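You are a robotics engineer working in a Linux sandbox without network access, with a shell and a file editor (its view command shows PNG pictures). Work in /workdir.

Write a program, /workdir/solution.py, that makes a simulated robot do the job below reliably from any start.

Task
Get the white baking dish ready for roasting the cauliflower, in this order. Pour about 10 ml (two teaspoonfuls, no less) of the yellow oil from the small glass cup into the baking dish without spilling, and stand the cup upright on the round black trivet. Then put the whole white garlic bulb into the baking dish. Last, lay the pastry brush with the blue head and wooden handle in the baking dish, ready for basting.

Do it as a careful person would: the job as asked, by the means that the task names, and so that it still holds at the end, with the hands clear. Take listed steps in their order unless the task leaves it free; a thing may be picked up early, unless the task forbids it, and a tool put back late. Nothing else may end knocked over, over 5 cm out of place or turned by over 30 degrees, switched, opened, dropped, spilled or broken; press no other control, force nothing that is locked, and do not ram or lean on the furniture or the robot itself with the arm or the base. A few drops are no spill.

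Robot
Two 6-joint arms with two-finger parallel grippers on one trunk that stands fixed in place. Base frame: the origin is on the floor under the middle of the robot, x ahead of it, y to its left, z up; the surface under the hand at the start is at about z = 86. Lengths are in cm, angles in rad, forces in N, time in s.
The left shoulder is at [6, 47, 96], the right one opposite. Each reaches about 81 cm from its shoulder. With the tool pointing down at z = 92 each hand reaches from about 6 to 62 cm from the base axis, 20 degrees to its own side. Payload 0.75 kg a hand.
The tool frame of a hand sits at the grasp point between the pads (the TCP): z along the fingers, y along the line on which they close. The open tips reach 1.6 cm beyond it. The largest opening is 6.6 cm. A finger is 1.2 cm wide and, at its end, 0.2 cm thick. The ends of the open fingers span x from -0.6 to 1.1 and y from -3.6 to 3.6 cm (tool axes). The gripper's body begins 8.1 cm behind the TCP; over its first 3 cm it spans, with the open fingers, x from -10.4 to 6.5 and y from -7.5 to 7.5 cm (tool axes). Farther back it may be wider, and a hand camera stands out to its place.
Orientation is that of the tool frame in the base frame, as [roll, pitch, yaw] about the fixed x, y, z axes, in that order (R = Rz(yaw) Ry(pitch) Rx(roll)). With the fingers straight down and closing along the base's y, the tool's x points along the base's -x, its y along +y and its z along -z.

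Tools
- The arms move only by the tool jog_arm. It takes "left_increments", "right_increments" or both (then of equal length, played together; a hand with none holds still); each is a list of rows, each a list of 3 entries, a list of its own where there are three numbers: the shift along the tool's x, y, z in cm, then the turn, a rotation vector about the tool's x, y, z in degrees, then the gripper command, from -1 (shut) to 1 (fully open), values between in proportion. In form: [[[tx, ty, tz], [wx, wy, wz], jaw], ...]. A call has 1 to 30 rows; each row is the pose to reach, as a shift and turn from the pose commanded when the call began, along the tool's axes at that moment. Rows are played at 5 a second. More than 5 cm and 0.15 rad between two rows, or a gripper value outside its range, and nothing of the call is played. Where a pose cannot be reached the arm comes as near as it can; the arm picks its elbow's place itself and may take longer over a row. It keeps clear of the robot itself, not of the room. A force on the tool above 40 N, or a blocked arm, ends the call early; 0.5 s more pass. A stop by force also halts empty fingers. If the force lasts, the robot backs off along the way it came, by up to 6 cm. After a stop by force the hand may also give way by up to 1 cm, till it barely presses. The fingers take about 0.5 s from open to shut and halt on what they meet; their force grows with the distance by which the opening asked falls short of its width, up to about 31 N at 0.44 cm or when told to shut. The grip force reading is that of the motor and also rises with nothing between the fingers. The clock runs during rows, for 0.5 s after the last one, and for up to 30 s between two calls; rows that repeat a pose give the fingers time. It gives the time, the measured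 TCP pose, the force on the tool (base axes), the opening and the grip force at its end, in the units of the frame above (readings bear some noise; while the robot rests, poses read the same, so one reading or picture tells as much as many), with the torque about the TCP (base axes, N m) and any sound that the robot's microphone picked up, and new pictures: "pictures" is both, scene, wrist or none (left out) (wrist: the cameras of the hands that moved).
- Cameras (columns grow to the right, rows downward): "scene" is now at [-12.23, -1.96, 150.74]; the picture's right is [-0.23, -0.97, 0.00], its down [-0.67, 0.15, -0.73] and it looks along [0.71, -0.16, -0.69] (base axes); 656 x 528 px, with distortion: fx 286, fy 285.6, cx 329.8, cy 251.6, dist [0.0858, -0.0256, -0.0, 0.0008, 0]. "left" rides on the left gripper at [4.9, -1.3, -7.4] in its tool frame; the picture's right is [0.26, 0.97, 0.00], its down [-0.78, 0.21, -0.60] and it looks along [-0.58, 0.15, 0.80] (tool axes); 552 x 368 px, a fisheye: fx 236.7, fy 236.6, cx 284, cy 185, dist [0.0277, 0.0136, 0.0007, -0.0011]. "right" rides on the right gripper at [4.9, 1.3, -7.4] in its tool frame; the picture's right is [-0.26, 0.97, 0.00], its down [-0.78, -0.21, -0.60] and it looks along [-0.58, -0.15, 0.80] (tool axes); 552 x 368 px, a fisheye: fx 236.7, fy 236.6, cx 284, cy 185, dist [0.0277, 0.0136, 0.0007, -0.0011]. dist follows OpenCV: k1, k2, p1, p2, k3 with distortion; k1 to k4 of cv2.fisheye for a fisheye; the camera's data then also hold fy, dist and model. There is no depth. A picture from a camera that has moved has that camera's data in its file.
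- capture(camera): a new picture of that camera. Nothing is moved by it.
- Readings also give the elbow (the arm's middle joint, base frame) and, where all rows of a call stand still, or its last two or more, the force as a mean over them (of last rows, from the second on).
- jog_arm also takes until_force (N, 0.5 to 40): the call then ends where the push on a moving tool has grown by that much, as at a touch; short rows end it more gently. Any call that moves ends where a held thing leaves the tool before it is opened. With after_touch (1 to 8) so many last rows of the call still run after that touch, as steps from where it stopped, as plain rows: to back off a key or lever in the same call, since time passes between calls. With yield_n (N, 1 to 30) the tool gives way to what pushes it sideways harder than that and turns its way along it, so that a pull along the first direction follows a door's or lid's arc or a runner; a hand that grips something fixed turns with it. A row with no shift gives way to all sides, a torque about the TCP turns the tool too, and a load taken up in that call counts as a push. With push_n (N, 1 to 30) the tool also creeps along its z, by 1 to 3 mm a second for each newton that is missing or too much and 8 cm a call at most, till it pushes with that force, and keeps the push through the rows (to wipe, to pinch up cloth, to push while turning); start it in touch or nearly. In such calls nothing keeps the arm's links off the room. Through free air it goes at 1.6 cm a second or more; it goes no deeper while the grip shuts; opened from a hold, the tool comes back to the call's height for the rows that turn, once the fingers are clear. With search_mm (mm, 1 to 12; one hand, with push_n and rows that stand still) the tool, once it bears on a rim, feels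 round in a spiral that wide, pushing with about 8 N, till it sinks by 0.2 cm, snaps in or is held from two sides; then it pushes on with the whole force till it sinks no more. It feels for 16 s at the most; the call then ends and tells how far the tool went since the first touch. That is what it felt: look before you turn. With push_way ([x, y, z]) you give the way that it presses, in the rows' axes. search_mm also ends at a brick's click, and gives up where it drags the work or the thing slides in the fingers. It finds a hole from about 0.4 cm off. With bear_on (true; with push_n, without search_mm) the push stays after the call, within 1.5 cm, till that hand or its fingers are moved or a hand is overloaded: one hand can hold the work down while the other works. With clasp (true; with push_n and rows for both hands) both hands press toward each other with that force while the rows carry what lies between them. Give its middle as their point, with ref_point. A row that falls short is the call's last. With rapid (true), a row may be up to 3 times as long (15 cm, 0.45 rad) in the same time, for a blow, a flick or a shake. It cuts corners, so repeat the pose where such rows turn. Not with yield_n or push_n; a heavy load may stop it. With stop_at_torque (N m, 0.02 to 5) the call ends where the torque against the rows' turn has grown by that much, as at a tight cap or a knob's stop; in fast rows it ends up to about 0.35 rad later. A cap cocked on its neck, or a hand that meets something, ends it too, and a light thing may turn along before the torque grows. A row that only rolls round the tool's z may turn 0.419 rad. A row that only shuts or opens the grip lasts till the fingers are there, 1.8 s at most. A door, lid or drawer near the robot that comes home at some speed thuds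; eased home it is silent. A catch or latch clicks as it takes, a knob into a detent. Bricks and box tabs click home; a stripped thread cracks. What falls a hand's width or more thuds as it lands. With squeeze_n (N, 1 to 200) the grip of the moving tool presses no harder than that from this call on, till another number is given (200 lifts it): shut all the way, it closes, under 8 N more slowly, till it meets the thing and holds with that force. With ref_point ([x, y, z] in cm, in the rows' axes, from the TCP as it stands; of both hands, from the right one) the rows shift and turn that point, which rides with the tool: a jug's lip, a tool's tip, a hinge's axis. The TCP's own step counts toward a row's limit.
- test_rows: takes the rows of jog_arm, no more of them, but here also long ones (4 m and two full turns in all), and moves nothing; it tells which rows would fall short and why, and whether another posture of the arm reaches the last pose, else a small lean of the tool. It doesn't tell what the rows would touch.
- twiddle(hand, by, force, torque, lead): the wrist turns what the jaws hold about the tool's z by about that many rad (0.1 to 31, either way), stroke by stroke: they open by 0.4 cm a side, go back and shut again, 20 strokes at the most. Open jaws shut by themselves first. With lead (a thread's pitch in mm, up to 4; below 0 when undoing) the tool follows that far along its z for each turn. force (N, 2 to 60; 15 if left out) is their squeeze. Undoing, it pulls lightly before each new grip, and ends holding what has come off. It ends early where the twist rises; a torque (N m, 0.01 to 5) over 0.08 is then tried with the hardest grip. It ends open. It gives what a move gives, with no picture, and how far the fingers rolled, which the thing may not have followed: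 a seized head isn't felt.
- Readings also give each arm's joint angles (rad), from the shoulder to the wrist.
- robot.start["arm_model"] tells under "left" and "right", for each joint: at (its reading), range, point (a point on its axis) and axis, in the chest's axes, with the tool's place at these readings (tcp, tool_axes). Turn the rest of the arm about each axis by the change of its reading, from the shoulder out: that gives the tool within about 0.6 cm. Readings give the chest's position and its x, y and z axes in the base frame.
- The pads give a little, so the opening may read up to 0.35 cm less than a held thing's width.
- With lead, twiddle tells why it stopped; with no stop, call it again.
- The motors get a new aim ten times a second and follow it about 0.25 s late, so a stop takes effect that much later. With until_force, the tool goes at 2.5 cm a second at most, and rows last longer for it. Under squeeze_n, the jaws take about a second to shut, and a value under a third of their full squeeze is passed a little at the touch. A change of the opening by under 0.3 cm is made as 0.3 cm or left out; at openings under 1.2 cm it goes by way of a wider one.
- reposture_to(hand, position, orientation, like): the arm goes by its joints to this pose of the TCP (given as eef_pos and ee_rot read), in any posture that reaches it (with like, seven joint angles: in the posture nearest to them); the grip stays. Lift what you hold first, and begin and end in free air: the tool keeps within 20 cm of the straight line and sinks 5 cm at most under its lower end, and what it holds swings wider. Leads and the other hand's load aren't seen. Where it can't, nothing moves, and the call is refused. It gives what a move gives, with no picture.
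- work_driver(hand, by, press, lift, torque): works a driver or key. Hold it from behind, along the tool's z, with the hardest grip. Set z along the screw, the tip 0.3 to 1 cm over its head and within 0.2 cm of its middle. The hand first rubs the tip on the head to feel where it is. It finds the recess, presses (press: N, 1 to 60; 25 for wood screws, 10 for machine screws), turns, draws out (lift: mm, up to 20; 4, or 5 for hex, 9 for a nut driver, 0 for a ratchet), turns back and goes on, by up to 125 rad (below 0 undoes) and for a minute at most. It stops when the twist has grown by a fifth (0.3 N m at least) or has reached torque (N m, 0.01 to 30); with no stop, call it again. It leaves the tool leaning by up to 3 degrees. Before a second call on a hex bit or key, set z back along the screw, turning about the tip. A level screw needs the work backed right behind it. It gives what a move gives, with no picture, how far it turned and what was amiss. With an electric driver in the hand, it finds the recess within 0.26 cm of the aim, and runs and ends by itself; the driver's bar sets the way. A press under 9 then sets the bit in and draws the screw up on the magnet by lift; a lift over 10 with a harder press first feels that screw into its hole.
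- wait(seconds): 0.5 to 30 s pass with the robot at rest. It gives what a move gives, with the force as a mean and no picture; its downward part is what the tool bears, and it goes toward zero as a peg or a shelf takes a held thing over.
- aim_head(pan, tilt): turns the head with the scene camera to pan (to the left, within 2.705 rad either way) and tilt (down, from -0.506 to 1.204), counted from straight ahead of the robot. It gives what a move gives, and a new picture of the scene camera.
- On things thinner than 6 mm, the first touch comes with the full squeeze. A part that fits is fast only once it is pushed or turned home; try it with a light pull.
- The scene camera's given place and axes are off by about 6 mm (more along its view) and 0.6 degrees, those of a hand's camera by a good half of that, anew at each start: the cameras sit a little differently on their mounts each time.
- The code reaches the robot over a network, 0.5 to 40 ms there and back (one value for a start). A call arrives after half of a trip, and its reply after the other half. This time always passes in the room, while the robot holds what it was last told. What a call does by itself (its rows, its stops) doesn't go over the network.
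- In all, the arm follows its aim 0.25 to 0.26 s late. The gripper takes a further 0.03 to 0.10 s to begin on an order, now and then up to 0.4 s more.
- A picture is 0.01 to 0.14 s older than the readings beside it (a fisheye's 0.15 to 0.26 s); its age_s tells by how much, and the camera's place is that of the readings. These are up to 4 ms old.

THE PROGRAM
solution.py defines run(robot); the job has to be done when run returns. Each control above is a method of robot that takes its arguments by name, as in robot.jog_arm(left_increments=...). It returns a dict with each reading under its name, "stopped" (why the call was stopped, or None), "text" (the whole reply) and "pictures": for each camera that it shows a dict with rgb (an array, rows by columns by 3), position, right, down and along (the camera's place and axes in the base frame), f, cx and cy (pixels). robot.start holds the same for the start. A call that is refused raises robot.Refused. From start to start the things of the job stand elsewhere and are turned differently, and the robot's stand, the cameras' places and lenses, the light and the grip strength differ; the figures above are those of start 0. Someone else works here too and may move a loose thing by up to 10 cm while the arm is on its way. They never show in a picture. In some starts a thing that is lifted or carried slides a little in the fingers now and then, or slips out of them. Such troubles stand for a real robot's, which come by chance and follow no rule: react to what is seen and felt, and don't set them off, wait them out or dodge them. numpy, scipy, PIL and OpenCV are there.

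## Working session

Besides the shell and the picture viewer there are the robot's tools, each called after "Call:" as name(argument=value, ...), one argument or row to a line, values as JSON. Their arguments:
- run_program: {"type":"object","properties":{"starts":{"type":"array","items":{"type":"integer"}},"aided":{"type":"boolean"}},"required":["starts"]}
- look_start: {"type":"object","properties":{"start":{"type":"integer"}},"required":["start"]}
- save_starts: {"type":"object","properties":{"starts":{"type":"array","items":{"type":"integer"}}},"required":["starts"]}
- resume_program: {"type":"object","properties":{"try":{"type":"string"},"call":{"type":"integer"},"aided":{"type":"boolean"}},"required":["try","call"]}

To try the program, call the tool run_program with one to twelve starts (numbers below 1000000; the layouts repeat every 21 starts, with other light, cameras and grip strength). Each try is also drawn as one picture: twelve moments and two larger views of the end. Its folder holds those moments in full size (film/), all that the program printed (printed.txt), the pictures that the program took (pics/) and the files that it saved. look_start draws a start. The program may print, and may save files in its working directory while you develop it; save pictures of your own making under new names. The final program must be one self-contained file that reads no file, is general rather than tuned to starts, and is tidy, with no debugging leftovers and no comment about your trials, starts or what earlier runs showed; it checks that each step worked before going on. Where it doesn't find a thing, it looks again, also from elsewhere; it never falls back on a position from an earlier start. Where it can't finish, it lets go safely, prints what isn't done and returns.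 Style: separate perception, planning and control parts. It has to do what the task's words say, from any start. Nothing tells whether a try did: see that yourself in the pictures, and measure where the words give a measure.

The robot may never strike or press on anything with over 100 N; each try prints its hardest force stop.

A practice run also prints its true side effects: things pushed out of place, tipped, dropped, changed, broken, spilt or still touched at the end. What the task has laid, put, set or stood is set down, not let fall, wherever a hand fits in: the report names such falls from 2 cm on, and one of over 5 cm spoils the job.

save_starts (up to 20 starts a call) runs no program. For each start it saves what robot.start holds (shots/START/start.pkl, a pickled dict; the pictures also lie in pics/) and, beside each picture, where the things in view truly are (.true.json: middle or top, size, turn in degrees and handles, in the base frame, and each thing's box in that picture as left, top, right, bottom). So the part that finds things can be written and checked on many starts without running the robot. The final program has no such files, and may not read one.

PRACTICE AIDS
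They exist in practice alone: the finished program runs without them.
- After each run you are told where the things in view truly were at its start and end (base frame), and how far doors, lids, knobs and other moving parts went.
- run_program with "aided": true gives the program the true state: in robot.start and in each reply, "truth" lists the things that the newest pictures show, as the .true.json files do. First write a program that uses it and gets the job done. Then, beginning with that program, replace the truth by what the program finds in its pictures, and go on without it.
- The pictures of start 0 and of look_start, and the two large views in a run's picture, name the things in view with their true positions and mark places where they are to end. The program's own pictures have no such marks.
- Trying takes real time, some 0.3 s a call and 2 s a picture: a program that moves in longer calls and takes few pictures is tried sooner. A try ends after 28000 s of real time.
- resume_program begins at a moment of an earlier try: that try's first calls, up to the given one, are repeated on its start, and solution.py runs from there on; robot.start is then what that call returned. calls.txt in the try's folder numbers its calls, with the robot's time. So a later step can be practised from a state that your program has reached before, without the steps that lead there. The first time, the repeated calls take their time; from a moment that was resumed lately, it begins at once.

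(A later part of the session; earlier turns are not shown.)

```bash
cd /workdir/dev && cat src/d_planning.py src/e_control.py
```

```text
# ======================================================================================
# Planning
# ======================================================================================

CARRY_Z = DISH_RIM_Z + 2.0  # of the underside of what is carried
HAND_OUTLINE = np.array([[x, y * side, z] for side in (1, -1) for x, y, z in (
    (0.5, 3.6, 1.6), (0.5, 4.8, -2.5), (0.5, 6.2, -5.5), (2.0, 7.5, -8.1),
    (6.5, 3.5, -8.1), (6.5, 3.5, -11.0), (-10.4, 1.0, -8.1), (-10.4, 1.0, -11.0))])
HAND_BALLS = np.array([[0, 0, -2.5, 3.0], [-1, 0, -9, 8.0], [0, 0, -16, 6.0], [0, 0, -23, 6.0]])  # middle, radius
LEFT_EYE = np.array([4.9, -1.3, -7.4])
PUDDLE_SPOT, GARLIC_SPOT, BRUSH_SPOT = (-4.4, 2.8), (5.8, 3.4), (0.0, -4.8)  # in the dish's frame, or mirrored
PINCH_BEARING, PINCH_DEPTH = 25.0, 0.6
POURING_TILTS = (30, 50, 70)


@dataclass
class Obstacle:
    """An upright block: a rectangular core, widened all round by a radius."""
    pose: Pose
    core: tuple
    radius: float
    top: float

    def distance(self, points):
        flat = np.abs(self.pose.inverse().place(points)[:, :2])
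        sideways = np.linalg.norm(np.maximum(flat - self.core, 0), axis=1) - self.radius
        return np.maximum(sideways, points[:, 2] - self.top).min()


def dish_obstacle(dish):
    return Obstacle(dish, (DISH_HALF_SPAN - 4, DISH_HALF_SIZE[1] - 4), 4, DISH_RIM_Z)


def round_obstacle(place, radius, top):
    return Obstacle(lying_at(place, 0), (0, 0), radius, top)


def crowding(tool, obstacles):
    """A cost for a hand that comes close to other things."""
    gap = min((obstacle.distance(tool.place(HAND_OUTLINE)) for obstacle in obstacles), default=math.inf)
    return max(0.0, 2.2 - gap) ** 2


def strain(kinematics, poses, joints=None):
    """A cost for going straight through the poses; infinite if the arm cannot."""
    joints, worst = kinematics.posture(poses[0]) if joints is None else joints, 0.0
    for first, second in zip(poses, poses[1:]):
        distance, angle = first.gap(second)
        count = math.ceil(max(distance / 6, angle / 0.25, 1))
        for k in range(count):
            last = joints
            joints = None if last is None else kinematics.inverse(first.toward(second, (k + 1) / count), last)
            if joints is None or np.abs(joints - last).max() > 0.9:
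                return math.inf
            elbow, wrist = joints[2], abs(joints[4])
            shortfalls = 0.85 - elbow, elbow - 2.4, 0.4 - wrist, (abs(joints[5]) - 2.6) / 2
            worst = max(worst, 10 * np.maximum(shortfalls, 0).sum())
    return worst


def cheapest(options, cost, what):
    """Of (fixed cost, option) pairs, the option with the least fixed and further cost."""
    best, least = None, math.inf
    for fixed, option in sorted(options, key=lambda pair: pair[0]):
        total = fixed + cost(option) if fixed < least else math.inf
        if total < least:
            best, least = option, total
    if best is None:
        raise Setback(f"{what} is out of reach")
    return best


def downward(yaw, lean=0.0, roll=0.0):
    """Tool axes with the fingers down, leaning toward the yaw and rolled about that direction."""
    return turn("z", yaw) @ turn("x", roll) @ turn("y", -lean) @ FINGERS_DOWN


def raised(tool, height):
    return tool.shifted(height * UP)


def levelled(tool, held):
    """The tool turned such that what it holds is upright."""
    axis = (tool @ held).axes[:, 2]
    swing = np.cross(axis, UP)
    return Pose(tool.position, rotation(swing * math.acos(min(axis[2], 1.0)) / (np.linalg.norm(swing) + 1e-9)) @ tool.axes)


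def outlook(kinematics, reach, inward, z, lean=0.0, spin=0.0, roll=0.0):
    """A pose over the table, counted from the shoulder and mirrored for the left arm."""
    side = -np.sign(kinematics.shoulder[1])
    return Pose(at_height(kinematics.shoulder + reach * heading(side * inward), z),
                downward(side * inward, lean, side * roll) @ turn("z", side * spin))


def cup_outlook(kinematics, place):
    yaw = bearing(place - kinematics.shoulder)
    return Pose(at_height(place - 11 * heading(yaw), TABLE_Z + 13), downward(yaw, 35))


def top_outlook(kinematics, place):
    yaw = bearing(place - kinematics.shoulder)
    back = max(0.0, apart(place, kinematics.shoulder) - 46)
    return Pose(at_height(place - back * heading(yaw), TABLE_Z + 15), downward(yaw, min(30.0, 3 * back)))


def spot_in(dish, corner, spot):
    """A spot on the dish's floor, mirrored by the corner's signs."""
    return at_height(dish.place([*np.multiply(corner, spot), 0]), DISH_FLOOR_Z)


def pinch_pose(cup, lean, short):
    """The tool astride the cup's wall on its y side; the fingers may stay short of where the wall runs along them."""
    slope = math.radians(lean)
    behind = PINCH_DEPTH * math.tan(slope) + 1.1 / math.cos(slope)
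    ahead = 1.6 * math.sin(slope) + 0.6 * math.cos(slope)
    wall = (CUP_RIM_RADIUS + math.sqrt(CUP_RIM_RADIUS ** 2 - (short + (behind + ahead) / 2) ** 2)) / 2
    down_the_wall = -turn("x", -CUP_WALL_SLANT)[:, 2]
    return cup @ Pose([(behind - ahead) / 2 - short, wall, 0.1] + PINCH_DEPTH * down_the_wall,
                      downward(0, lean, -CUP_WALL_SLANT))


def plan_pinch(kinematics, rim):
    """The tool's pose for pinching the cup's wall, and the cup's pose (y toward that wall) once it is pinched."""
    options = []
    for lean, (offset, short) in product(range(20, 58, 2), ((PINCH_BEARING, 0.0), (20, 0.6), (16, 1.2))):
        cup = lying_at(rim, bearing(rim - kinematics.shoulder) + offset, rim[2])
        tool = pinch_pose(cup, lean, short)
        drawn_in = cup.shifted(tool.position - pinch_pose(cup, lean, 0.0).position)
        options.append((((lean - 20) / 20) ** 2 + 0.6 * short ** 2, (tool, drawn_in)))

    def cost(option):
        tool = option[0]
        stooping = max(0.0, TABLE_Z + 3.6 - tool.place(HAND_OUTLINE[HAND_OUTLINE[:, 2] < -8])[:, 2].min())
        return strain(kinematics, [before_pinch(tool), tool]) + 0.8 * stooping

    return cheapest(options, cost, "the cup")


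def before_pinch(tool):
    return raised(tool.shifted(-3 * tool.axes[:, 2]), 3)


def inside_dish(dish, points):
    """How far points lie inside the dish's outline, counted up to the radius of its corners."""
    flat = np.abs(dish.inverse().place(points)[..., :2]) - DISH_HALF_SIZE + DISH_CORNER_RADIUS
    return DISH_CORNER_RADIUS - np.linalg.norm(np.maximum(flat, 0), axis=-1)


@dataclass
class Pour:
    """A way to tip the cup with its lip low over one spot in the dish; from higher up the oil does not all stay there."""
    dish: Pose
    corner: tuple
    yaw: float  # where the fingers point
    twist: float  # how far the lip lies ahead of the wall that is opposite the pinch

    @property
    def spot(self):
        return spot_in(self.dish, self.corner, PUDDLE_SPOT)

    def tool(self, held, tilt, least_z=DISH_FLOOR_Z + 1.4):
        """The lowest pose at this tilt that keeps the cup and the hand above least_z and off the dish's walls."""
        tipped = turn("z", self.yaw + self.twist) @ turn("x", tilt)
        cup = Pose(self.spot + CUP_RADIUS * tipped[:, 1], tipped @ turn("z", -self.twist))
        tool = cup @ held.inverse()
        points = np.r_[cup.place(cup_surface()), tool.place(HAND_OUTLINE)]
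        floors = np.interp(inside_dish(self.dish, points), [2.0, 3.7], [DISH_RIM_Z + 0.8, DISH_FLOOR_Z])
        return raised(tool, (np.maximum(floors, least_z) - points[:, 2]).max())

    def lip_height(self, held, tilt):
        return (self.tool(held, tilt) @ held).position[2] - CUP_RADIUS * math.sin(math.radians(tilt)) - DISH_FLOOR_Z

    def hidden_share(self, held, eye):
        """How much of the full puddle's edge the cup, the hand and the dish's wall hide from an eye."""
        tool, edge = self.tool(held, POURING_TILTS[1]), self.spot + circle(4.7, 24)
        rays = (eye - edge) / np.linalg.norm(eye - edge, axis=1, keepdims=True)
        middles = np.r_[tool.place(HAND_BALLS[:, :3]), (tool @ held).place([[0, 0, -1.5]])]
        misses = np.linalg.norm(np.cross(middles[:, None] - edge, rays), axis=-1)
        over_wall = edge + rays * (DISH_RIM_Z - DISH_FLOOR_Z) / rays[:, 2:]
        return ((misses < np.r_[HAND_BALLS[:, 3], CUP_RADIUS][:, None]).any(0) | (inside_dish(self.dish, over_wall) < 1)).mean()


def watching_pose(spot, yaw, dip=42.0, distance=29.0):
    """The left tool's pose from which its camera sees the spot just beside the open fingers."""
    axes = downward(yaw, 72 - dip)
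    eye = spot - distance * (math.cos(math.radians(dip)) * heading(yaw) - math.sin(math.radians(dip)) * UP)
    return Pose(eye - axes @ LEFT_EYE, axes)


def plan_pour(kinematics, joints, held, dish, corners):
    """A low pour that the left hand can watch, and that leaves room for the garlic and the brush within reach."""
    right, left, options = kinematics["right"], kinematics["left"], []
    for corner, offset, twist in product(corners, range(-30, 61, 15), (0, 20, 40, 60)):
        pour = Pour(dish, corner, bearing(dish.position - right.shoulder) + offset, twist)
        eye = watching_pose(pour.spot, bearing(pour.spot - left.shoulder)).place(LEFT_EYE)
        later = apart(spot_in(dish, corner, BRUSH_SPOT), left.shoulder), apart(spot_in(dish, corner, GARLIC_SPOT), right.shoulder)
        height = np.mean([pour.lip_height(held, tilt) for tilt in (42, 52, 62)])
        options.append((2 * height + 3 * pour.hidden_share(held, eye) + np.maximum(np.subtract(later, 52), 0).sum() / 8
                        + abs(offset - 15) / 90 + twist / 120, pour))

    def cost(pour):
        tools = [pour.tool(held, 0, CARRY_Z)] + [pour.tool(held, tilt) for tilt in POURING_TILTS]
        return strain(right, [right.forward(joints)] + tools, joints)

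    return cheapest(options, cost, "the dish")


def plan_watch(kinematics, pour, held):
    """The left tool's pose for watching the puddle, well away from the other hand."""
    pouring = [pour.tool(held, 0, CARRY_Z)] + [pour.tool(held, tilt) for tilt in POURING_TILTS]
    facing, options = bearing(pour.spot - kinematics.shoulder), []
    for offset, dip, distance in product(range(-45, 46, 15), (38, 46, 54), (26, 30, 34, 38)):
        watch = watching_pose(pour.spot, facing + offset, dip, distance)
        gap = min((np.linalg.norm(watch.place(HAND_BALLS[:, :3])[:, None] - tool.place(HAND_BALLS[:, :3]), axis=-1)
                   - HAND_BALLS[:, 3, None] - HAND_BALLS[:, 3]).min() for tool in pouring)
        options.append((4 * pour.hidden_share(held, watch.place(LEFT_EYE)) + max(0.0, 6 - gap) + distance / 25
                        + abs(offset) / 120, watch))
    return cheapest(options, lambda watch: strain(kinematics, [watch, watch]), "a view of the dish")


def plan_set_down(kinematics, joints, held, goals, obstacles, lift, what):
    """Of (fixed cost, pose) pairs for the held thing, the one that suits the arm best."""
    here = kinematics.forward(joints)

    def cost(goal):
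        tool = goal @ held.inverse()
        return strain(kinematics, [here, raised(tool, lift), tool], joints) + crowding(tool, obstacles)

    return cheapest(goals, cost, what)


def any_heading(kinematics, held, place, best_offset=0.0):
    """Poses at a place for a round thing; the cheapest has the hand pointing away from the shoulder."""
    facing = bearing(place - kinematics.shoulder) + best_offset - bearing(held.inverse().axes[:, 1]) + 90
    return [(abs(offset) / 90, Pose(place, turn("z", facing + offset))) for offset in range(-120, 121, 15)]


def brush_goals(dish, place):
    """Poses along the dish's length; rolling the brush a little lets the arm reach farther."""
    return [(abs(roll) / 24, Pose(place, dish.axes @ turn("z", flip) @ turn("x", roll)))
            for flip in (0, 180) for roll in (0, 8, -8, 16, -16, 24, -24)]


def garlic_grips(kinematics, garlic):
    facing = bearing(garlic.position - kinematics.shoulder)
    return [(abs(offset) / 90 + lean / 25, Pose(garlic.position + 2.4 * UP, downward(facing + offset, lean)))
            for offset in range(-90, 91, 15) for lean in (0, 10, 20, 30)]


def brush_grips(kinematics, brush):
    facing, grips = bearing(brush.position - kinematics.shoulder), []
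    for flip, lean in product((0, 180), (0, 10, -10, 20, -20, 30, -30)):
        yaw = bearing(brush.axes[:, 0]) + flip
        tips = 1.6 * math.cos(math.radians(lean)) + 0.9 * math.sin(math.radians(abs(lean)))
        along = 1.0 - 1.2 * math.sin(math.radians(lean)) * (1 if flip == 0 else -1)
        grips.append((abs(wrapped(yaw - facing)) / 180 + abs(lean) / 25,
                      Pose(brush.place([along, 0, tips + 0.15]), downward(yaw, lean))))
    return grips


def plan_grip(kinematics, thing, grips, goals_for, obstacles, what):
    """The tool's pose for taking a thing, such that it can also be set down at one of its goals."""
    lift = CARRY_Z - TABLE_Z

    def cost(tool):
        held, taking = tool.inverse() @ thing, strain(kinematics, [raised(tool, lift), tool])
        if taking == math.inf:
            return taking
        ends = [(fixed, goal @ held.inverse()) for fixed, goal in goals_for(held) if fixed < 1.1]
        setting = math.inf
        for fixed, end in sorted(ends, key=lambda pair: pair[0]):
            if fixed < setting:
                setting = min(setting, fixed + strain(kinematics, [raised(end, lift), end]))
        return taking + setting + crowding(tool, obstacles)

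    return cheapest(grips, cost, what)


# ======================================================================================
# Control
# ======================================================================================

OPEN, HALF_OPEN, SHUT = 1.0, 0.15, -1.0


def eased(rows):
    """The shares of a way that takes so many rows at full pace, with a gentle start and end."""
    count = math.ceil(rows) + (2 if rows > 1 else 1)
    speeds = np.minimum(np.minimum(np.arange(count) + 1, count - np.arange(count)), 3)
    return np.cumsum(speeds) / speeds.sum()


@dataclass
class Hold:
    held: Pose  # of the thing, in the tool frame
    origin: Pose  # of the tool, where it took the thing
    least_opening: float


class Link:
    """The robot with its latest readings and its calibration."""

    def __init__(self, robot):
        self.robot, self.readings = robot, dict(robot.start)
        self.kinematics = {hand: Kinematics(robot.start, hand) for hand in ("right", "left")}
        self.calibration = Calibration(self.kinematics)

    def call(self, control, **arguments):
        try:
            reply = getattr(self.robot, control)(**arguments)
        except self.robot.Refused as refusal:
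            raise Setback(f"the robot refused {control}: {refusal}") from refusal
        self.readings.update(reply)
        return reply

    def joint_readings(self, hand):
        return np.array(self.readings[hand + "_joint angles"], float)[JOINTS]

    def look(self, name):
        """A new picture, with the camera's true place."""
        camera = Camera(self.call("capture", camera=name)["pictures"][name])
        camera.pose = self.calibration.true_pose(name, camera, None if name == "scene" else self.joint_readings(name))
        return camera


class Arm:
    """Moves one tool to true poses, allowing for the joints' offsets, sag and friction."""

    def __init__(self, link, hand):
        self.link, self.hand, self.kinematics = link, hand, link.kinematics[hand]
        self.command = link.joint_readings(hand)
        self.sense = np.zeros(6)
        self.learned_lag = np.zeros((3, 6))
        self.jaw = OPEN
        self.hold = None

    @property
    def joints(self):
        return self.link.joint_readings(self.hand) + self.link.calibration.joint_offsets(self.hand)

    @property
    def pose(self):
        return self.kinematics.forward(self.joints)

    @property
    def opening(self):
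        return self.link.readings[self.hand + "_gripper_width"]

    def _usual_lag(self, joints, sense):
        """Where each joint comes to rest, relative to its command, after turning in the given sense."""
        tool, points, axes = self.kinematics.chain(joints)
        outward = np.cross(axes[1], UP)
        masses = np.array([points[1] + points[2], points[2] + points[4], points[4] + tool.position]) / 2
        load = np.array([0.8, 0.8, 0.9]) @ ((masses - points[1]) @ outward)
        sag = np.array([0, 0.019 * load - 0.2, -0.1, 0, 0.2, 0])
        friction = np.array([0.2, 0.45 + 0.01 * abs(load), 0.3, 0.3, 0.3, 0.3])
        return np.radians(sag - sense * friction)

    def _commands(self, path):
        here, commands = self.joints, []
        for joints in path:
            turning = np.abs(joints - here) > 0.003
            self.sense = np.where(turning, np.sign(joints - here), self.sense)
            here = np.where(turning, joints, here)
            lag = self._usual_lag(joints, self.sense) + self.learned_lag[self.sense.astype(int), range(6)]
            commands.append(joints - self.link.calibration.joint_offsets(self.hand) - lag)
        return commands

    def _learn(self, before):
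        """Remember the lag of the joints that have just turned."""
        lag = self.link.joint_readings(self.hand) - self.command
        surprise = np.clip(lag - self._usual_lag(self.joints, self.sense), -0.03, 0.03)
        for joint in np.flatnonzero((self.joints - before) * self.sense > -0.002):
            known = self.learned_lag[int(self.sense[joint])]
            known[joint] += 0.6 * (surprise[joint] - known[joint])

    def _send(self, commands, **options):
        """Play joint commands as rows. Gives why the robot stopped early, or None."""
        rows, last = [], self.command
        for command in commands:
            distance, angle = self.kinematics.forward(last).gap(self.kinematics.forward(command))
            count = math.ceil(max(distance / 4.6, angle / 0.135, 1e-6))
            rows += [last + (command - last) * (k + 1) / count for k in range(count)]
            last = command
        while rows:
            batch, rows = rows[:30], rows[30:]
            origin = self.kinematics.forward(self.command).inverse()
            steps = [origin @ self.kinematics.forward(row) for row in batch]
            increments = [[step.position.tolist(), np.degrees(rotation_vector(step.axes)).tolist(), self.jaw]
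                          for step in steps]
            reply = self.link.call("jog_arm", **{self.hand + "_increments": increments}, pictures="none", **options)
            self.command = batch[-1]
            if reply["stopped"]:
                self.command = self.link.joint_readings(self.hand)
                return reply["stopped"]
        return None

    def follow(self, path, hold=2, **options):
        """Go through true joint angles. Gives why the robot stopped early, or None."""
        before, commands = self.joints, self._commands(path)
        stopped = self._send(commands + commands[-1:] * hold, **options)
        if not stopped:
            self._learn(before)
        return stopped

    def _insist(self, plan_path, **options):
        """Follow a path, and plan it anew after a stop: the joints' friction alone can pass for a force."""
        for _ in range(3):
            stopped = self.follow(plan_path(), **options)
            if self.hold and self.opening < self.hold.least_opening:
                self.hold = None
                raise Setback(f"the {self.hand} hand lost what it held")
            if not stopped:
                return
        raise Setback(f"the {self.hand} arm was stopped: {stopped}")

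    def swing_to(self, pose):
        """Go to a pose in free air by the joints."""
        goal = self.kinematics.posture(pose)
        if goal is None:
            raise Setback(f"the {self.hand} arm cannot reach {np.round(pose.position)}")

        def path():
            start, (distance, angle) = self.joints, self.pose.gap(pose)
            rows = max(distance / 3.5, angle / 0.12, np.abs(goal - start).max() / 0.12)
            return [start + (goal - start) * share for share in eased(rows)]

        self._insist(path)

    def move(self, pose, pace=2.5, turn_pace=6.0, **options):
        """Go straight to a pose; the paces are per row."""
        def path():
            start, joints = self.pose, [self.joints]
            distance, angle = start.gap(pose)
            for share in eased(max(distance / pace, math.degrees(angle) / turn_pace)):
                joints.append(self.kinematics.inverse(start.toward(pose, share), joints[-1]))
                if joints[-1] is None:
                    raise Setback(f"the {self.hand} arm cannot reach {np.round(pose.position)}")
            return joints[1:]

        self._insist(path, **options)

    def settle(self, pose, tolerance, tries=2, **options):
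        """Go straight to a pose, then work off what is left of the way."""
        self.move(pose, **options)
        for _ in range(tries):
            if self.pose.gap(pose)[0] > tolerance:
                self.move(pose)

    def set_jaw(self, jaw, **options):
        self.jaw = jaw
        self._send([self.command] * 3, **options)

    def take(self, thing, openings, squeeze):
        """Shut the fingers on a thing with that pose, and check that they stop within the range of openings."""
        self.set_jaw(SHUT, squeeze_n=squeeze)
        if not openings[0] < self.opening < openings[1]:
            raise Setback(f"the {self.hand} hand missed its grip")
        self.hold = Hold(self.pose.inverse() @ thing, self.pose, openings[0])

    def release(self, jaw):
        self.hold = None
        self.set_jaw(jaw)
```

```bash
cd /workdir/dev && cat src/f_job.py harness.py mk.py x_none.py
```

```text
# ======================================================================================
# The job
# ======================================================================================

OIL_AIM, OIL_ENOUGH = 12.0, 11.5  # ml; over the 10 that are asked for by what the measure can be off
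OIL_PER_DEGREE = 0.85
FIRST_TILT, LAST_TILT = 28.0, 90.0
ATTEMPTS = 5
HEAD_PANS, HEAD_TILT = (-0.1, -0.55, 0.35), 0.8
PARKING = {"right": (28, -20, 112), "left": (28, -5, 112)}
OUTLOOKS = {
    "left": [(34, 25, 109), (40, 25, 101, 0, 50), (40, 30, 101, 0, -50), (46, 40, 104, -15),
             (46, 35, 102, 25, 0, 20), (38, 30, 102, 10, 0, -20)],
    "right": [(35, 10, 110), (42, 15, 102, 0, 50), (42, 8, 102, 0, -50), (46, 25, 106, -15), (54, 28, 101, 5),
              (60, 22, 100, 28, 0, -20), (57, 15, 100, 25, 0, 20), (56, 12, 100, 10)]}


class Job:
    def __init__(self, robot):
        self.link = Link(robot)
        self.right, self.left = Arm(self.link, "right"), Arm(self.link, "left")
        self.pan = self.dish = self.trivet = None
        self.corners = list(product((1, -1), repeat=2))  # where in the dish the oil may go; only one once it is chosen

    # ---- looking

    def park(self, arm):
        pose = outlook(arm.kinematics, *PARKING[arm.hand])
        if arm.pose.gap(pose)[0] > 3:
            arm.swing_to(pose)

    def scene(self, pan=HEAD_PANS[0]):
        if pan != self.pan:
            self.link.call("aim_head", pan=pan, tilt=HEAD_TILT)
            self.pan = pan
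        return self.link.look("scene")

    def viewpoints(self, arm=None):
        """Pictures from ever other places; an arm that is free first gets out of the way and then looks too."""
        if arm:
            self.park(arm)
        for pan in HEAD_PANS:
            yield self.scene(pan)
        for numbers in OUTLOOKS[arm.hand] if arm else ():
            arm.swing_to(outlook(arm.kinematics, *numbers))
            yield self.link.look(arm.hand)

    def seek(self, what, find, arm=None):
        for camera in self.viewpoints(arm):
            found = find(camera)
            if found is not None:
                return found
        raise Setback(f"{what} is nowhere to be seen")

    def seek_closely(self, what, guess, closer, find):
        """Look with the right hand's camera at each place that a picture from afar suggests."""
        def confirmed(camera):
            for place in guess(camera)[:2]:
                pose = closer(self.right.kinematics, place)
                if self.right.kinematics.posture(pose) is not None:
                    self.right.swing_to(pose)
                    found = find(self.link.look("right"), place)
                    if found is not None:
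                        return found
            return None

        return self.seek(what, confirmed, self.right)

    def calibrate(self):
        self.park(self.right)
        self.park(self.left)
        views = [("scene", self.scene(), None)]
        for arm in (self.left, self.right):
            for numbers in OUTLOOKS[arm.hand]:
                arm.swing_to(outlook(arm.kinematics, *numbers))
                views.append((arm.hand, self.link.look(arm.hand), self.link.joint_readings(arm.hand)))
            self.park(arm)
        if min(self.link.calibration.fit(views).values()) < 40:
            raise Setback("the cameras' pictures do not agree")

    def locate_dish(self, arm=None):
        """Find the dish anew, without swapping its ends. Tells whether it has been moved."""
        known, self.dish = self.dish, self.seek("the baking dish", find_dish, arm)
        if known is None:
            return True
        swing = wrapped(bearing(self.dish.axes[:, 0]) - bearing(known.axes[:, 0]), 180)
        self.dish = Pose(self.dish.position, turn("z", swing) @ known.axes)
        return apart(self.dish.position, known.position) > 1.0 or abs(swing) > 5

    def bring_over_dish(self, arm, plan):
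        """Carry the held thing to the tool pose that plan() gives; if the dish is moved meanwhile, go back and look."""
        start, doubtful = arm.pose, True
        for _ in range(ATTEMPTS):
            hover, goal = plan()
            arm.settle(hover, 0.5, pace=2.0)
            if not doubtful or not dish_has_moved(self.scene(), self.dish):
                return goal
            arm.move(start, pace=2.0)
            doubtful = self.locate_dish()
        raise Setback("the dish does not stay in its place")

    # ---- the oil

    def take_cup(self):
        arm = self.right
        arm.jaw = HALF_OPEN
        self.locate_dish(arm)
        self.trivet = self.seek("the trivet", find_trivet, arm)
        rim = self.seek_closely("the oil cup", guess_cup_places, cup_outlook, find_cup)
        tool, cup = plan_pinch(arm.kinematics, rim)
        arm.move(before_pinch(tool))
        seen = find_cup(self.link.look("right"), rim)
        if seen is None or apart(seen, rim) > 1.5:
            raise Setback("the cup is no longer where it was")
        shift = (seen - rim) * [1, 1, 0.5]
        cup, tool = cup.shifted(shift), tool.shifted(shift)
        arm.move(tool.toward(before_pinch(tool), 0.4), pace=1.0)
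        arm.settle(tool, 0.3, tries=1, pace=0.7)
        arm.take(cup, (0.08, 1.6), 200)
        arm.move(before_pinch(tool).shifted((CARRY_Z - TABLE_Z - 3) * UP), pace=1.0)
        self.look_at_held_cup()

    def look_at_held_cup(self, slack=0.0):
        """Measure how the cup hangs in the fingers; changes within the slack (rad) are taken for noise."""
        arm, camera = self.right, self.link.look("right")
        expected = arm.pose @ arm.hold.held
        rim = find_held_cup(camera, expected)

    def poured(self, pour):
        """The oil in the dish (ml), as the left hand or else the head sees it."""
        for name in ("left", "scene"):
            volume = measure_puddle(self.link.look(name), pour.spot, self.right.pose @ self.right.hold.held)
            if volume is not None:
                return volume
        raise Setback("the oil in the dish cannot be seen")

    def pour_oil(self):
        arm = self.right
        self.take_cup()

        def plan():
            pour = plan_pour(self.link.kinematics, arm.joints, arm.hold.held, self.dish, self.corners)
            return pour.tool(arm.hold.held, 0, CARRY_Z), pour

        pour = self.bring_over_dish(arm, plan)
        self.corners = [pour.corner]
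        self.look_at_held_cup()
        self.left.swing_to(plan_watch(self.left.kinematics, pour, arm.hold.held))
        tilt, volume = FIRST_TILT, self.poured(pour)
        while volume < OIL_ENOUGH - 0.5:
            if tilt >= LAST_TILT:
                raise Setback(f"the cup gave only {volume:.0f} ml")
            tilt = self.tip_cup(pour, tilt)
            volume = self.poured(pour)
        print(f"Poured about {volume:.1f} ml.")
        self.park(self.left)

    def tip_cup(self, pour, tilt):
        """Lower the cup into the dish, tip it on from this tilt till the puddle is large enough, and raise it again."""
        arm = self.right
        arm.move(pour.tool(arm.hold.held, FIRST_TILT, DISH_RIM_Z + 0.8), turn_pace=4.0)
        arm.move(pour.tool(arm.hold.held, FIRST_TILT), pace=1.0)
        self.look_at_held_cup(slack=0.12)
        volume = self.poured(pour)
        while volume < OIL_ENOUGH and tilt < LAST_TILT:
            tilt += np.clip((OIL_AIM - volume) / OIL_PER_DEGREE, 1.0, 3.0)
            arm.move(pour.tool(arm.hold.held, tilt), turn_pace=2.0, hold=12)
            volume = self.poured(pour)
        arm.move(pour.tool(arm.hold.held, FIRST_TILT), turn_pace=4.0)
        arm.move(pour.tool(arm.hold.held, FIRST_TILT - 8, DISH_RIM_Z + 0.8), pace=1.0)
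        arm.move(pour.tool(arm.hold.held, 0, CARRY_Z), turn_pace=4.0)
        return tilt

    def stand_cup(self):
        arm, lift = self.right, CARRY_Z - TRIVET_TOP_Z
        if not arm.hold:
            self.take_cup()
        obstacles = [dish_obstacle(self.dish)]
        obstacles += [round_obstacle(place, 3.0, TABLE_Z + 5.2) for place in guess_garlic_places(self.scene())[:1]]
        for _ in range(ATTEMPTS):
            goals = any_heading(arm.kinematics, arm.hold.held, self.trivet + CUP_RIM_HEIGHT * UP, PINCH_BEARING)
            goal = plan_set_down(arm.kinematics, arm.joints, arm.hold.held, goals, obstacles, lift, "the trivet")
            arm.move(raised(goal, lift) @ arm.hold.held.inverse(), pace=2.0)
            self.look_at_held_cup()
            find_trivet(self.link.look("right"))
            known, self.trivet = self.trivet, self.seek("the trivet", find_trivet)
            if apart(known, self.trivet) < 2.0:
                break
        arm.move(raised(goal, 1.2) @ arm.hold.held.inverse(), pace=1.2)
        self.look_at_held_cup()
        arm.move(raised(goal, -0.15) @ arm.hold.held.inverse(), pace=0.5)
        arm.release(HALF_OPEN)
        arm.move(before_pinch(arm.pose), pace=1.0)
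        find_cup(self.link.look("right"), goal.position, TRIVET_TOP_Z)
        arm.move(raised(arm.pose, 6))
        find_cup(self.link.look("right"), goal.position, TRIVET_TOP_Z)

    # ---- the garlic and the brush

    def lay_in_dish(self, arm, spot, goals_at, jaw):
        lift = CARRY_Z - DISH_FLOOR_Z
        arm.move(raised(arm.hold.origin, CARRY_Z - TABLE_Z), pace=1.2)
        self.link.look(arm.hand)

        def plan():
            goals = goals_at(arm.hold.held, spot_in(self.dish, self.corners[0], spot))
            goal = plan_set_down(arm.kinematics, arm.joints, arm.hold.held, goals, [], lift, "the dish")
            return raised(goal, lift) @ arm.hold.held.inverse(), goal

        tool = self.bring_over_dish(arm, plan) @ arm.hold.held.inverse()
        self.link.look(arm.hand)
        arm.move(raised(tool, 1.5), pace=1.2)
        arm.move(raised(tool, 0.1), pace=0.6)
        arm.release(jaw)
        arm.move(raised(arm.pose, lift + 1), pace=1.2)
        self.link.look(arm.hand)

    def put_garlic(self):
        arm = self.right
        arm.jaw = OPEN
        self.locate_dish(arm)
        place = self.seek_closely("the garlic", guess_garlic_places, top_outlook, find_garlic)
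        garlic = lying_at(place, 0)

        def goals_at(held, spot):
            return any_heading(arm.kinematics, held, spot)

        obstacles = [dish_obstacle(self.dish), round_obstacle(self.trivet, TRIVET_RADIUS, TRIVET_TOP_Z),
                     round_obstacle(self.trivet, CUP_RADIUS, TRIVET_TOP_Z + CUP_HEIGHT)]
        tool = plan_grip(arm.kinematics, garlic, garlic_grips(arm.kinematics, garlic),
                         lambda held: goals_at(held, spot_in(self.dish, self.corners[0], GARLIC_SPOT)), obstacles, "the garlic")
        arm.move(raised(tool, 6))
        seen = find_garlic(self.link.look("right"), place)
        if seen is None or apart(seen, place) > 1.5:
            raise Setback("the garlic is no longer where it was")
        garlic, tool = garlic.shifted(seen - place), tool.shifted(seen - place)
        arm.settle(raised(tool, 3), 0.25, pace=1.2)
        arm.move(tool, pace=0.8)
        arm.take(garlic, (4.0, 6.3), 20)
        self.lay_in_dish(arm, GARLIC_SPOT, goals_at, OPEN)
        self.park(arm)

    def lay_brush(self):
        arm = self.left
        arm.jaw = HALF_OPEN
        self.locate_dish(arm)
        brush = self.seek("the brush", find_brush, arm)

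        def goals_at(held, spot):
            return brush_goals(self.dish, spot)

        tool = plan_grip(arm.kinematics, brush, brush_grips(arm.kinematics, brush),
                         lambda held: goals_at(held, spot_in(self.dish, self.corners[0], BRUSH_SPOT)),
                         [dish_obstacle(self.dish)], "the brush")
        arm.swing_to(raised(tool, 12))
        arm.move(raised(tool, 6))
        seen = find_brush(self.link.look("left"), brush.position)
        if seen is None or apart(seen.position, brush.position) > 2.5:
            raise Setback("the brush is no longer where it was")
        tool = seen @ brush.inverse() @ tool
        arm.settle(raised(tool, 2), 0.25, pace=1.2)
        arm.settle(tool, 0.25, tries=1, pace=0.6)
        arm.take(seen, (0.7, 3.0), 200)
        self.lay_in_dish(arm, BRUSH_SPOT, goals_at, -0.1)
        self.park(arm)
        self.scene()

    # ---- setbacks

    def let_go(self, arm):
        """Put back what the hand holds, open it and lift it clear."""
        if arm.hold:
            origin = arm.hold.origin
            above, upright = raised(origin, CARRY_Z - TABLE_Z), levelled(arm.pose, arm.hold.held)
            arm.move(raised(upright, above.position[2] - upright.position[2]), pace=1.2, turn_pace=4.0)
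            arm.move(above, pace=2.0)
            arm.move(origin, pace=0.8)
        if arm.jaw == SHUT:
            arm.release(OPEN if arm.opening > 2.5 else HALF_OPEN)
        if arm.pose.position[2] < TABLE_Z + 12:
            arm.move(raised(arm.pose, TABLE_Z + 13 - arm.pose.position[2]), pace=1.2)

    def clear_hands(self):
        for arm in (self.left, self.right):
            self.let_go(arm)
            self.park(arm)

    def persist(self, step):
        """Try a step till it works, each time after a setback with the hands cleared. Tells whether it did."""
        for attempt in range(ATTEMPTS):
            try:
                if attempt:
                    self.clear_hands()
                step()
                return True
            except Setback as setback:
                print(f"Setback: {setback}.")
        return False


def run(robot):
    job = Job(robot)
    steps = {"calibrate the cameras": job.calibrate,
             "pour the oil into the dish": job.pour_oil,
             "stand the cup on the trivet": job.stand_cup,
             "put the garlic into the dish": job.put_garlic,
             "lay the brush in the dish": job.lay_brush}
    for index, step in enumerate(steps.values()):
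        if not job.persist(step):
            job.persist(job.clear_hands)
            print("Not done: " + "; ".join(list(steps)[index:]) + ".")
            return
    print("Done.")

# ---- development harness (not part of the final program)
import pickle, time, sys
LOG=open('log.txt','w')
np.set_printoptions(precision=2,suppress=True,linewidth=220)
def say(*a): print(*a,file=LOG,flush=True)
TRUTH={}
class Recorder:
    def __init__(s,robot):
        s._r=robot; s.start=robot.start; s.Refused=robot.Refused; s.f=open('rec.pkl','wb'); s.n=0; s.tag=''; s.last=robot.start
        s.put('start',{},robot.start)
    def put(s,name,kw,rep):
        f=sys._getframe(2); st=[]
        while f: st.append(f.f_code.co_name); f=f.f_back
        tag='cal' if 'calibrate' in st else s.tag or '/'.join(x for x in st[::-1] if x in vars(Job) and x not in ('persist','scene'))
        TRUTH.update({t['name']:t for t in rep.get('truth',[])})
        pickle.dump((s.n,name,tag,{k:v for k,v in kw.items() if 'increments' not in k},rep),s.f); s.f.flush()
    def __getattr__(s,name):
        def f(**kw):
            rep=getattr(s._r,name)(**kw); s.n+=1; s.last=rep; s.put(name,kw,rep)
            if rep.get('stopped'): say('STOPPED',s.n,rep['stopped'])
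            if 'sound' in rep.get('text','').lower() or 'thud' in rep.get('text','').lower(): say('SOUND',s.n,[l for l in rep['text'].split('\n') if 'sound' in l.lower() or 'thud' in l.lower()])
            return rep
        return f
def truth(rep,name):
    for t in rep.get('truth',[]):
        if t['name']==name: return t
MOVES=open('moves.pkl','wb')
_follow=Arm.follow
def follow(s,path,*a,**kw):
    b=s.joints; r=_follow(s,path,*a,**kw); g=s.kinematics.forward(path[-1]); p=s.pose; L=s.link.readings; h=s.hand
    say(f"#{s.link.robot.n} t{L['time_s']} {h[0]}",g.position.round(1),'err',(p.position-g.position).round(1),np.degrees(rotation_vector(p.axes@g.axes.T)).round(),'q',s.joints[2:].round(1),'w',s.opening,r or '')
    pickle.dump((h,b,s.joints,path[-1],s.link.joint_readings(h)-s.command,s.sense,s.jaw),MOVES); MOVES.flush()
    return r
Arm.follow=follow
def show(v):
    if isinstance(v,Pose): return f"{v.position} yaw {bearing(v.axes[:,0]):.0f} tilt {math.degrees(math.acos(np.clip(v.axes[2,2],-1,1))):.1f}"
    if isinstance(v,(tuple,list)): return '('+', '.join(show(x) for x in v[:3])+')'
    return f'{v:.2f}' if isinstance(v,float) else str(v)
FINDS=open('finds.pkl','wb'); QUAL=[]
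_climb=climb
def climb(*a,**k):
    r=_climb(*a,**k); QUAL.append(r[1]); return r
def logged(name,thing):
    if name not in globals(): return
    f=globals()[name]
    def g(*a,**k):
        QUAL.clear(); t0=time.time(); r=f(*a,**k); t=TRUTH.get(thing)
        cams=a[0] if isinstance(a[0],list) else [a[0]]
        say('   ',name,'w' if cams[0].fisheye else 's',show(r),f'q{max(QUAL,default=0):.2f} {time.time()-t0:.1f}s','| true',t and (t['centre'],t.get('yaw'),t.get('tilt')),'cup '+show(a[2]) if name=='measure_puddle' else '')
        pickle.dump((name,REC.n,[c.pose.position for c in cams],[c.pose.axes for c in cams],[(x.position,x.axes) if isinstance(x,Pose) else x for x in a[1:]],(r.position,r.axes) if isinstance(r,Pose) else r),FINDS); FINDS.flush()
        return r
    globals()[name]=g
for _n,_t in dict(find_dish='baking dish',find_trivet='trivet',find_cup='glass oil cup',find_held_cup='glass oil cup',measure_puddle='glass oil cup',find_garlic='garlic bulb',find_brush='pastry brush',find_garlic_in_dish='garlic bulb',find_held_brush='pastry brush',dish_has_moved='baking dish').items(): logged(_n,_t)
_take=Arm.take
def take(s,*a):
    try: _take(s,*a)
    finally: say('    take',s.opening,s.link.readings[s.hand+'_grip_force'])
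Arm.take=take
_fit=Calibration.fit
def fit(s,v):
    t=time.time(); r=_fit(s,v); say('cal',r,round(time.time()-t),np.degrees(s.values[:6]),np.degrees(s.values[12:18])); np.save('cal.npy',s.values); return r
Calibration.fit=fit
_print=print
def print(*a,**k):
    _print(*a,**k)
    if 'file' not in k: _print('PRINT',*a,file=LOG,flush=True)
_run=run
def run(robot):
    global REC
    REC=Recorder(robot); (globals().get('experiment') or _run)(REC)
import sys,glob
src=''.join(open(f).read() for f in sorted(glob.glob('/workdir/dev/src/*.py')))
if len(sys.argv)>1: src+=open('/workdir/dev/harness.py').read()+''.join(open('/workdir/dev/'+f).read() for f in sys.argv[1:])
open('/workdir/solution.py','w').write(src)
```

Call:
run_program(
  starts=[15,18,14,9,0,3],
  aided=true,
)

```text
start 15: the program ran to its end; ended at 228 s after 134 calls; force stops 0; side effects: none; picture: runs/026_start15/film.png
truly, at the start (base frame, cm): glass oil cup middle [66.6, -20.1, 88.2], turned 88.0 degrees; baking dish middle [37.3, -4.0, 88.7], turned -179.0 degrees; trivet middle [32.9, -43.5, 86.9], turned -135.0 degrees; garlic bulb middle [33.4, -24.8, 88.6], turned 71.0 degrees; pastry brush middle [39.1, 24.6, 86.6], turned 133.0 degrees; hot plate dial middle [59.4, 55.5, 89.2], turned to -0.0 degrees (shut 0.0, open -240.0); steel pot middle [73.5, 58.5, 99.9], turned -90.0 degrees; seasoning dish middle [58.2, -21.8, 87.2], turned -91.0 degrees; pepper dish middle [58.8, -9.8, 87.2], turned -90.0 degrees; hot plate middle [73.4, 58.5, 89.7], turned -90.0 degrees
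truly, at the end (base frame, cm): glass oil cup middle [33.7, -43.3, 90.0], turned 37.0 degrees; baking dish middle [37.3, -4.0, 88.7], turned -179.0 degrees; trivet middle [32.9, -43.5, 86.9], turned -134.0 degrees; garlic bulb middle [31.4, -7.1, 89.2], turned 93.0 degrees; pastry brush middle [37.7, 1.1, 87.2], turned 0.0 degrees; hot plate dial middle [59.4, 55.5, 89.2], turned to -0.0 degrees (shut 0.0, open -240.0); teaspoon middle [57.5, -58.0, 86.7], turned -86.0 degrees; steel pot middle [73.5, 58.5, 99.9], turned -90.0 degrees; whisk middle [68.0, -71.5, 88.3], turned 2.0 degrees; hot plate middle [73.4, 58.5, 89.7], turned -90.0 degrees
truly, parts that move: hot plate dial turns from 0 (shut) to -240 (open) degrees: -0 at the start, -0 to -0 on the way, -0 at the end
Poured about 12.9 ml.
Done.

start 18: the program ran to its end; ended at 253 s after 145 calls; force stops 0; side effects: none; picture: runs/026_start18/film.png
truly, at the start (base frame, cm): glass oil cup middle [79.2, -24.2, 88.2], turned -17.0 degrees; baking dish middle [39.2, -10.1, 88.7], turned 99.0 degrees; trivet middle [59.8, -42.4, 86.9], turned -84.0 degrees; garlic bulb middle [42.3, -36.9, 88.6], turned 171.0 degrees; pastry brush middle [50.9, 26.5, 86.6], turned 103.0 degrees; hot plate dial middle [64.4, 50.5, 89.2], turned to -0.0 degrees (shut 0.0, open -240.0); seasoning dish middle [63.2, -26.9, 87.2], turned -91.0 degrees; steel pot middle [78.5, 53.5, 99.9], turned -90.0 degrees; pepper dish middle [63.8, -14.8, 87.2], turned -90.0 degrees; hot plate middle [78.4, 53.5, 89.7], turned -90.0 degrees
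truly, at the end (base frame, cm): glass oil cup middle [60.6, -42.1, 90.0], turned -15.0 degrees; baking dish middle [39.2, -10.1, 88.7], turned 99.0 degrees; trivet middle [59.8, -42.4, 86.9], turned -84.0 degrees; garlic bulb middle [41.4, -4.1, 89.2], turned -154.0 degrees; pastry brush middle [34.2, -11.2, 87.2], turned 99.0 degrees; hot plate dial middle [64.4, 50.5, 89.2], turned to -0.0 degrees (shut 0.0, open -240.0); teaspoon middle [62.5, -63.0, 86.7], turned -86.0 degrees
truly, parts that move: hot plate dial turns from 0 (shut) to -240 (open) degrees: -0 at the start, -0 to -0 on the way, -0 at the end
Poured about 11.4 ml.
Done.

start 14: the program ran to its end; ended at 313 s after 178 calls; force stops 0; side effects: none; picture: runs/026_start14/film.png
truly, at the start (base frame, cm): glass oil cup middle [79.3, -28.6, 88.2], turned 169.0 degrees; baking dish middle [43.0, -6.0, 88.7], turned -90.0 degrees; trivet middle [55.8, -42.8, 86.9], turned 82.0 degrees; garlic bulb middle [34.0, -36.9, 88.6], turned -95.0 degrees; pastry brush middle [37.1, 20.7, 86.6], turned -38.0 degrees; hot plate dial middle [64.4, 50.5, 89.2], turned to -0.0 degrees (shut 0.0, open -240.0); seasoning dish middle [63.2, -26.8, 87.2], turned -91.0 degrees; pepper dish middle [63.8, -14.8, 87.2], turned -90.0 degrees; steel pot middle [78.5, 53.5, 99.9], turned -90.0 degrees; hot plate middle [78.4, 53.5, 89.7], turned -90.0 degrees
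truly, at the end (base frame, cm): glass oil cup middle [56.5, -41.8, 90.0], turned -161.0 degrees; baking dish middle [43.0, -6.0, 88.7], turned -90.0 degrees; trivet middle [55.8, -42.8, 86.9], turned 82.0 degrees; garlic bulb middle [46.7, -11.3, 89.2], turned -74.0 degrees; pastry brush middle [38.7, -5.2, 87.2], turned -89.0 degrees; hot plate dial middle [64.4, 50.5, 89.2], turned to -0.0 degrees (shut 0.0, open -240.0); teaspoon middle [62.5, -63.0, 86.7], turned -86.0 degrees
truly, parts that move: hot plate dial turns from 0 (shut) to -240 (open) degrees: -0 at the start, -0 to -0 on the way, -0 at the end
Poured about 13.1 ml.
Setback: the left hand lost what it held.
Done.

start 9: the program ran to its end; ended at 240 s after 139 calls; force stops 0; side effects: none; picture: runs/026_start9/film.png
truly, at the start (base frame, cm): glass oil cup middle [78.8, -28.2, 88.2], turned 127.0 degrees; baking dish middle [36.2, -12.8, 88.7], turned 173.0 degrees; trivet middle [41.0, -50.5, 86.9], turned -9.0 degrees; garlic bulb middle [34.5, -30.3, 88.6], turned -168.0 degrees; pastry brush middle [34.5, 28.2, 86.6], turned -82.0 degrees; hot plate dial middle [59.4, 50.5, 89.2], turned to -0.0 degrees (shut 0.0, open -240.0); steel pot middle [73.5, 53.5, 99.9], turned -90.0 degrees; seasoning dish middle [58.2, -26.9, 87.2], turned -91.0 degrees; hot plate middle [73.4, 53.5, 89.7], turned -90.0 degrees; teaspoon middle [57.5, -63.0, 86.7], turned -86.0 degrees; pepper dish middle [58.8, -14.8, 87.2], turned -90.0 degrees
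truly, at the end (base frame, cm): glass oil cup middle [41.7, -50.0, 90.0], turned 174.0 degrees; baking dish middle [36.2, -12.6, 88.7], turned 174.0 degrees; trivet middle [41.0, -50.5, 86.9], turned -9.0 degrees; garlic bulb middle [29.9, -15.1, 89.2], turned -146.0 degrees; pastry brush middle [36.2, -8.3, 87.2], turned -7.0 degrees; hot plate dial middle [59.4, 50.5, 89.2], turned to -0.0 degrees (shut 0.0, open -240.0); teaspoon middle [57.5, -63.0, 86.7], turned -86.0 degrees; steel pot middle [73.5, 53.5, 99.9], turned -90.0 degrees
truly, parts that move: hot plate dial turns from 0 (shut) to -240 (open) degrees: -0 at the start, -0 to -0 on the way, -0 at the end
Poured about 12.7 ml.
Done.

start 0: the program ran to its end; ended at 235 s after 138 calls; force stops 0; side effects: none; picture: runs/026_start0/film.png
truly, at the start (base frame, cm): glass oil cup middle [78.0, -29.3, 88.2], turned 175.0 degrees; baking dish middle [35.4, -1.8, 88.7], turned -171.0 degrees; trivet middle [35.0, -48.8, 86.9], turned 35.0 degrees; garlic bulb middle [34.1, -29.1, 88.6], turned 96.0 degrees; pastry brush middle [46.0, 23.8, 86.6], turned -42.0 degrees; hot plate dial middle [59.4, 50.5, 89.2], turned to -0.0 degrees (shut 0.0, open -240.0); seasoning dish middle [58.2, -26.8, 87.2], turned -91.0 degrees; pepper dish middle [58.8, -14.8, 87.2], turned -90.0 degrees
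truly, at the end (base frame, cm): glass oil cup middle [35.9, -48.7, 90.0], turned -144.0 degrees; baking dish middle [35.4, -1.8, 88.7], turned -171.0 degrees; trivet middle [35.0, -48.8, 86.9], turned 35.0 degrees; garlic bulb middle [29.9, -6.1, 89.2], turned 123.0 degrees; pastry brush middle [34.4, 3.1, 87.2], turned 9.0 degrees; hot plate dial middle [59.4, 50.5, 89.2], turned to -0.0 degrees (shut 0.0, open -240.0); teaspoon middle [57.5, -63.0, 86.7], turned -86.0 degrees; steel pot middle [73.5, 53.5, 99.9], turned -90.0 degrees; hot plate middle [73.4, 53.5, 89.7], turned -90.0 degrees
truly, parts that move: hot plate dial turns from 0 (shut) to -240 (open) degrees: -0 at the start, -0 to -0 on the way, -0 at the end
Poured about 13.6 ml.
Done.

start 3: the program ran to its end; ended at 246 s after 142 calls; force stops 0; side effects: none; picture: runs/026_start3/film.png
truly, at the start (base frame, cm): glass oil cup middle [73.1, -24.3, 88.2], turned -148.0 degrees; baking dish middle [37.9, -0.7, 88.7], turned -86.0 degrees; trivet middle [54.7, -42.9, 86.9], turned -177.0 degrees; garlic bulb middle [38.2, -35.4, 88.6], turned 175.0 degrees; pastry brush middle [46.8, 27.6, 86.6], turned -155.0 degrees; seasoning dish middle [58.2, -26.8, 87.2], turned -91.0 degrees; pepper dish middle [58.8, -14.8, 87.2], turned -90.0 degrees; salt dish middle [59.0, -4.0, 87.2], turned -91.0 degrees
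truly, at the end (base frame, cm): glass oil cup middle [54.7, -42.9, 90.0], turned 175.0 degrees; baking dish middle [37.9, -0.7, 88.7], turned -86.0 degrees; trivet middle [54.7, -42.9, 86.9], turned -177.0 degrees; garlic bulb middle [41.4, -6.6, 89.2], turned -156.0 degrees; pastry brush middle [33.0, -1.2, 87.2], turned 94.0 degrees; hot plate dial middle [59.4, 50.5, 89.2], turned to -0.0 degrees (shut 0.0, open -240.0); teaspoon middle [57.5, -63.0, 86.7], turned -86.0 degrees; steel pot middle [73.5, 53.5, 99.9], turned -90.0 degrees; hot plate middle [73.4, 53.5, 89.7], turned -90.0 degrees
truly, parts that move: hot plate dial turns from 0 (shut) to -240 (open) degrees: -0 at the start, -0 to -0 on the way, -0 at the end
Poured about 12.7 ml.
Done.
```

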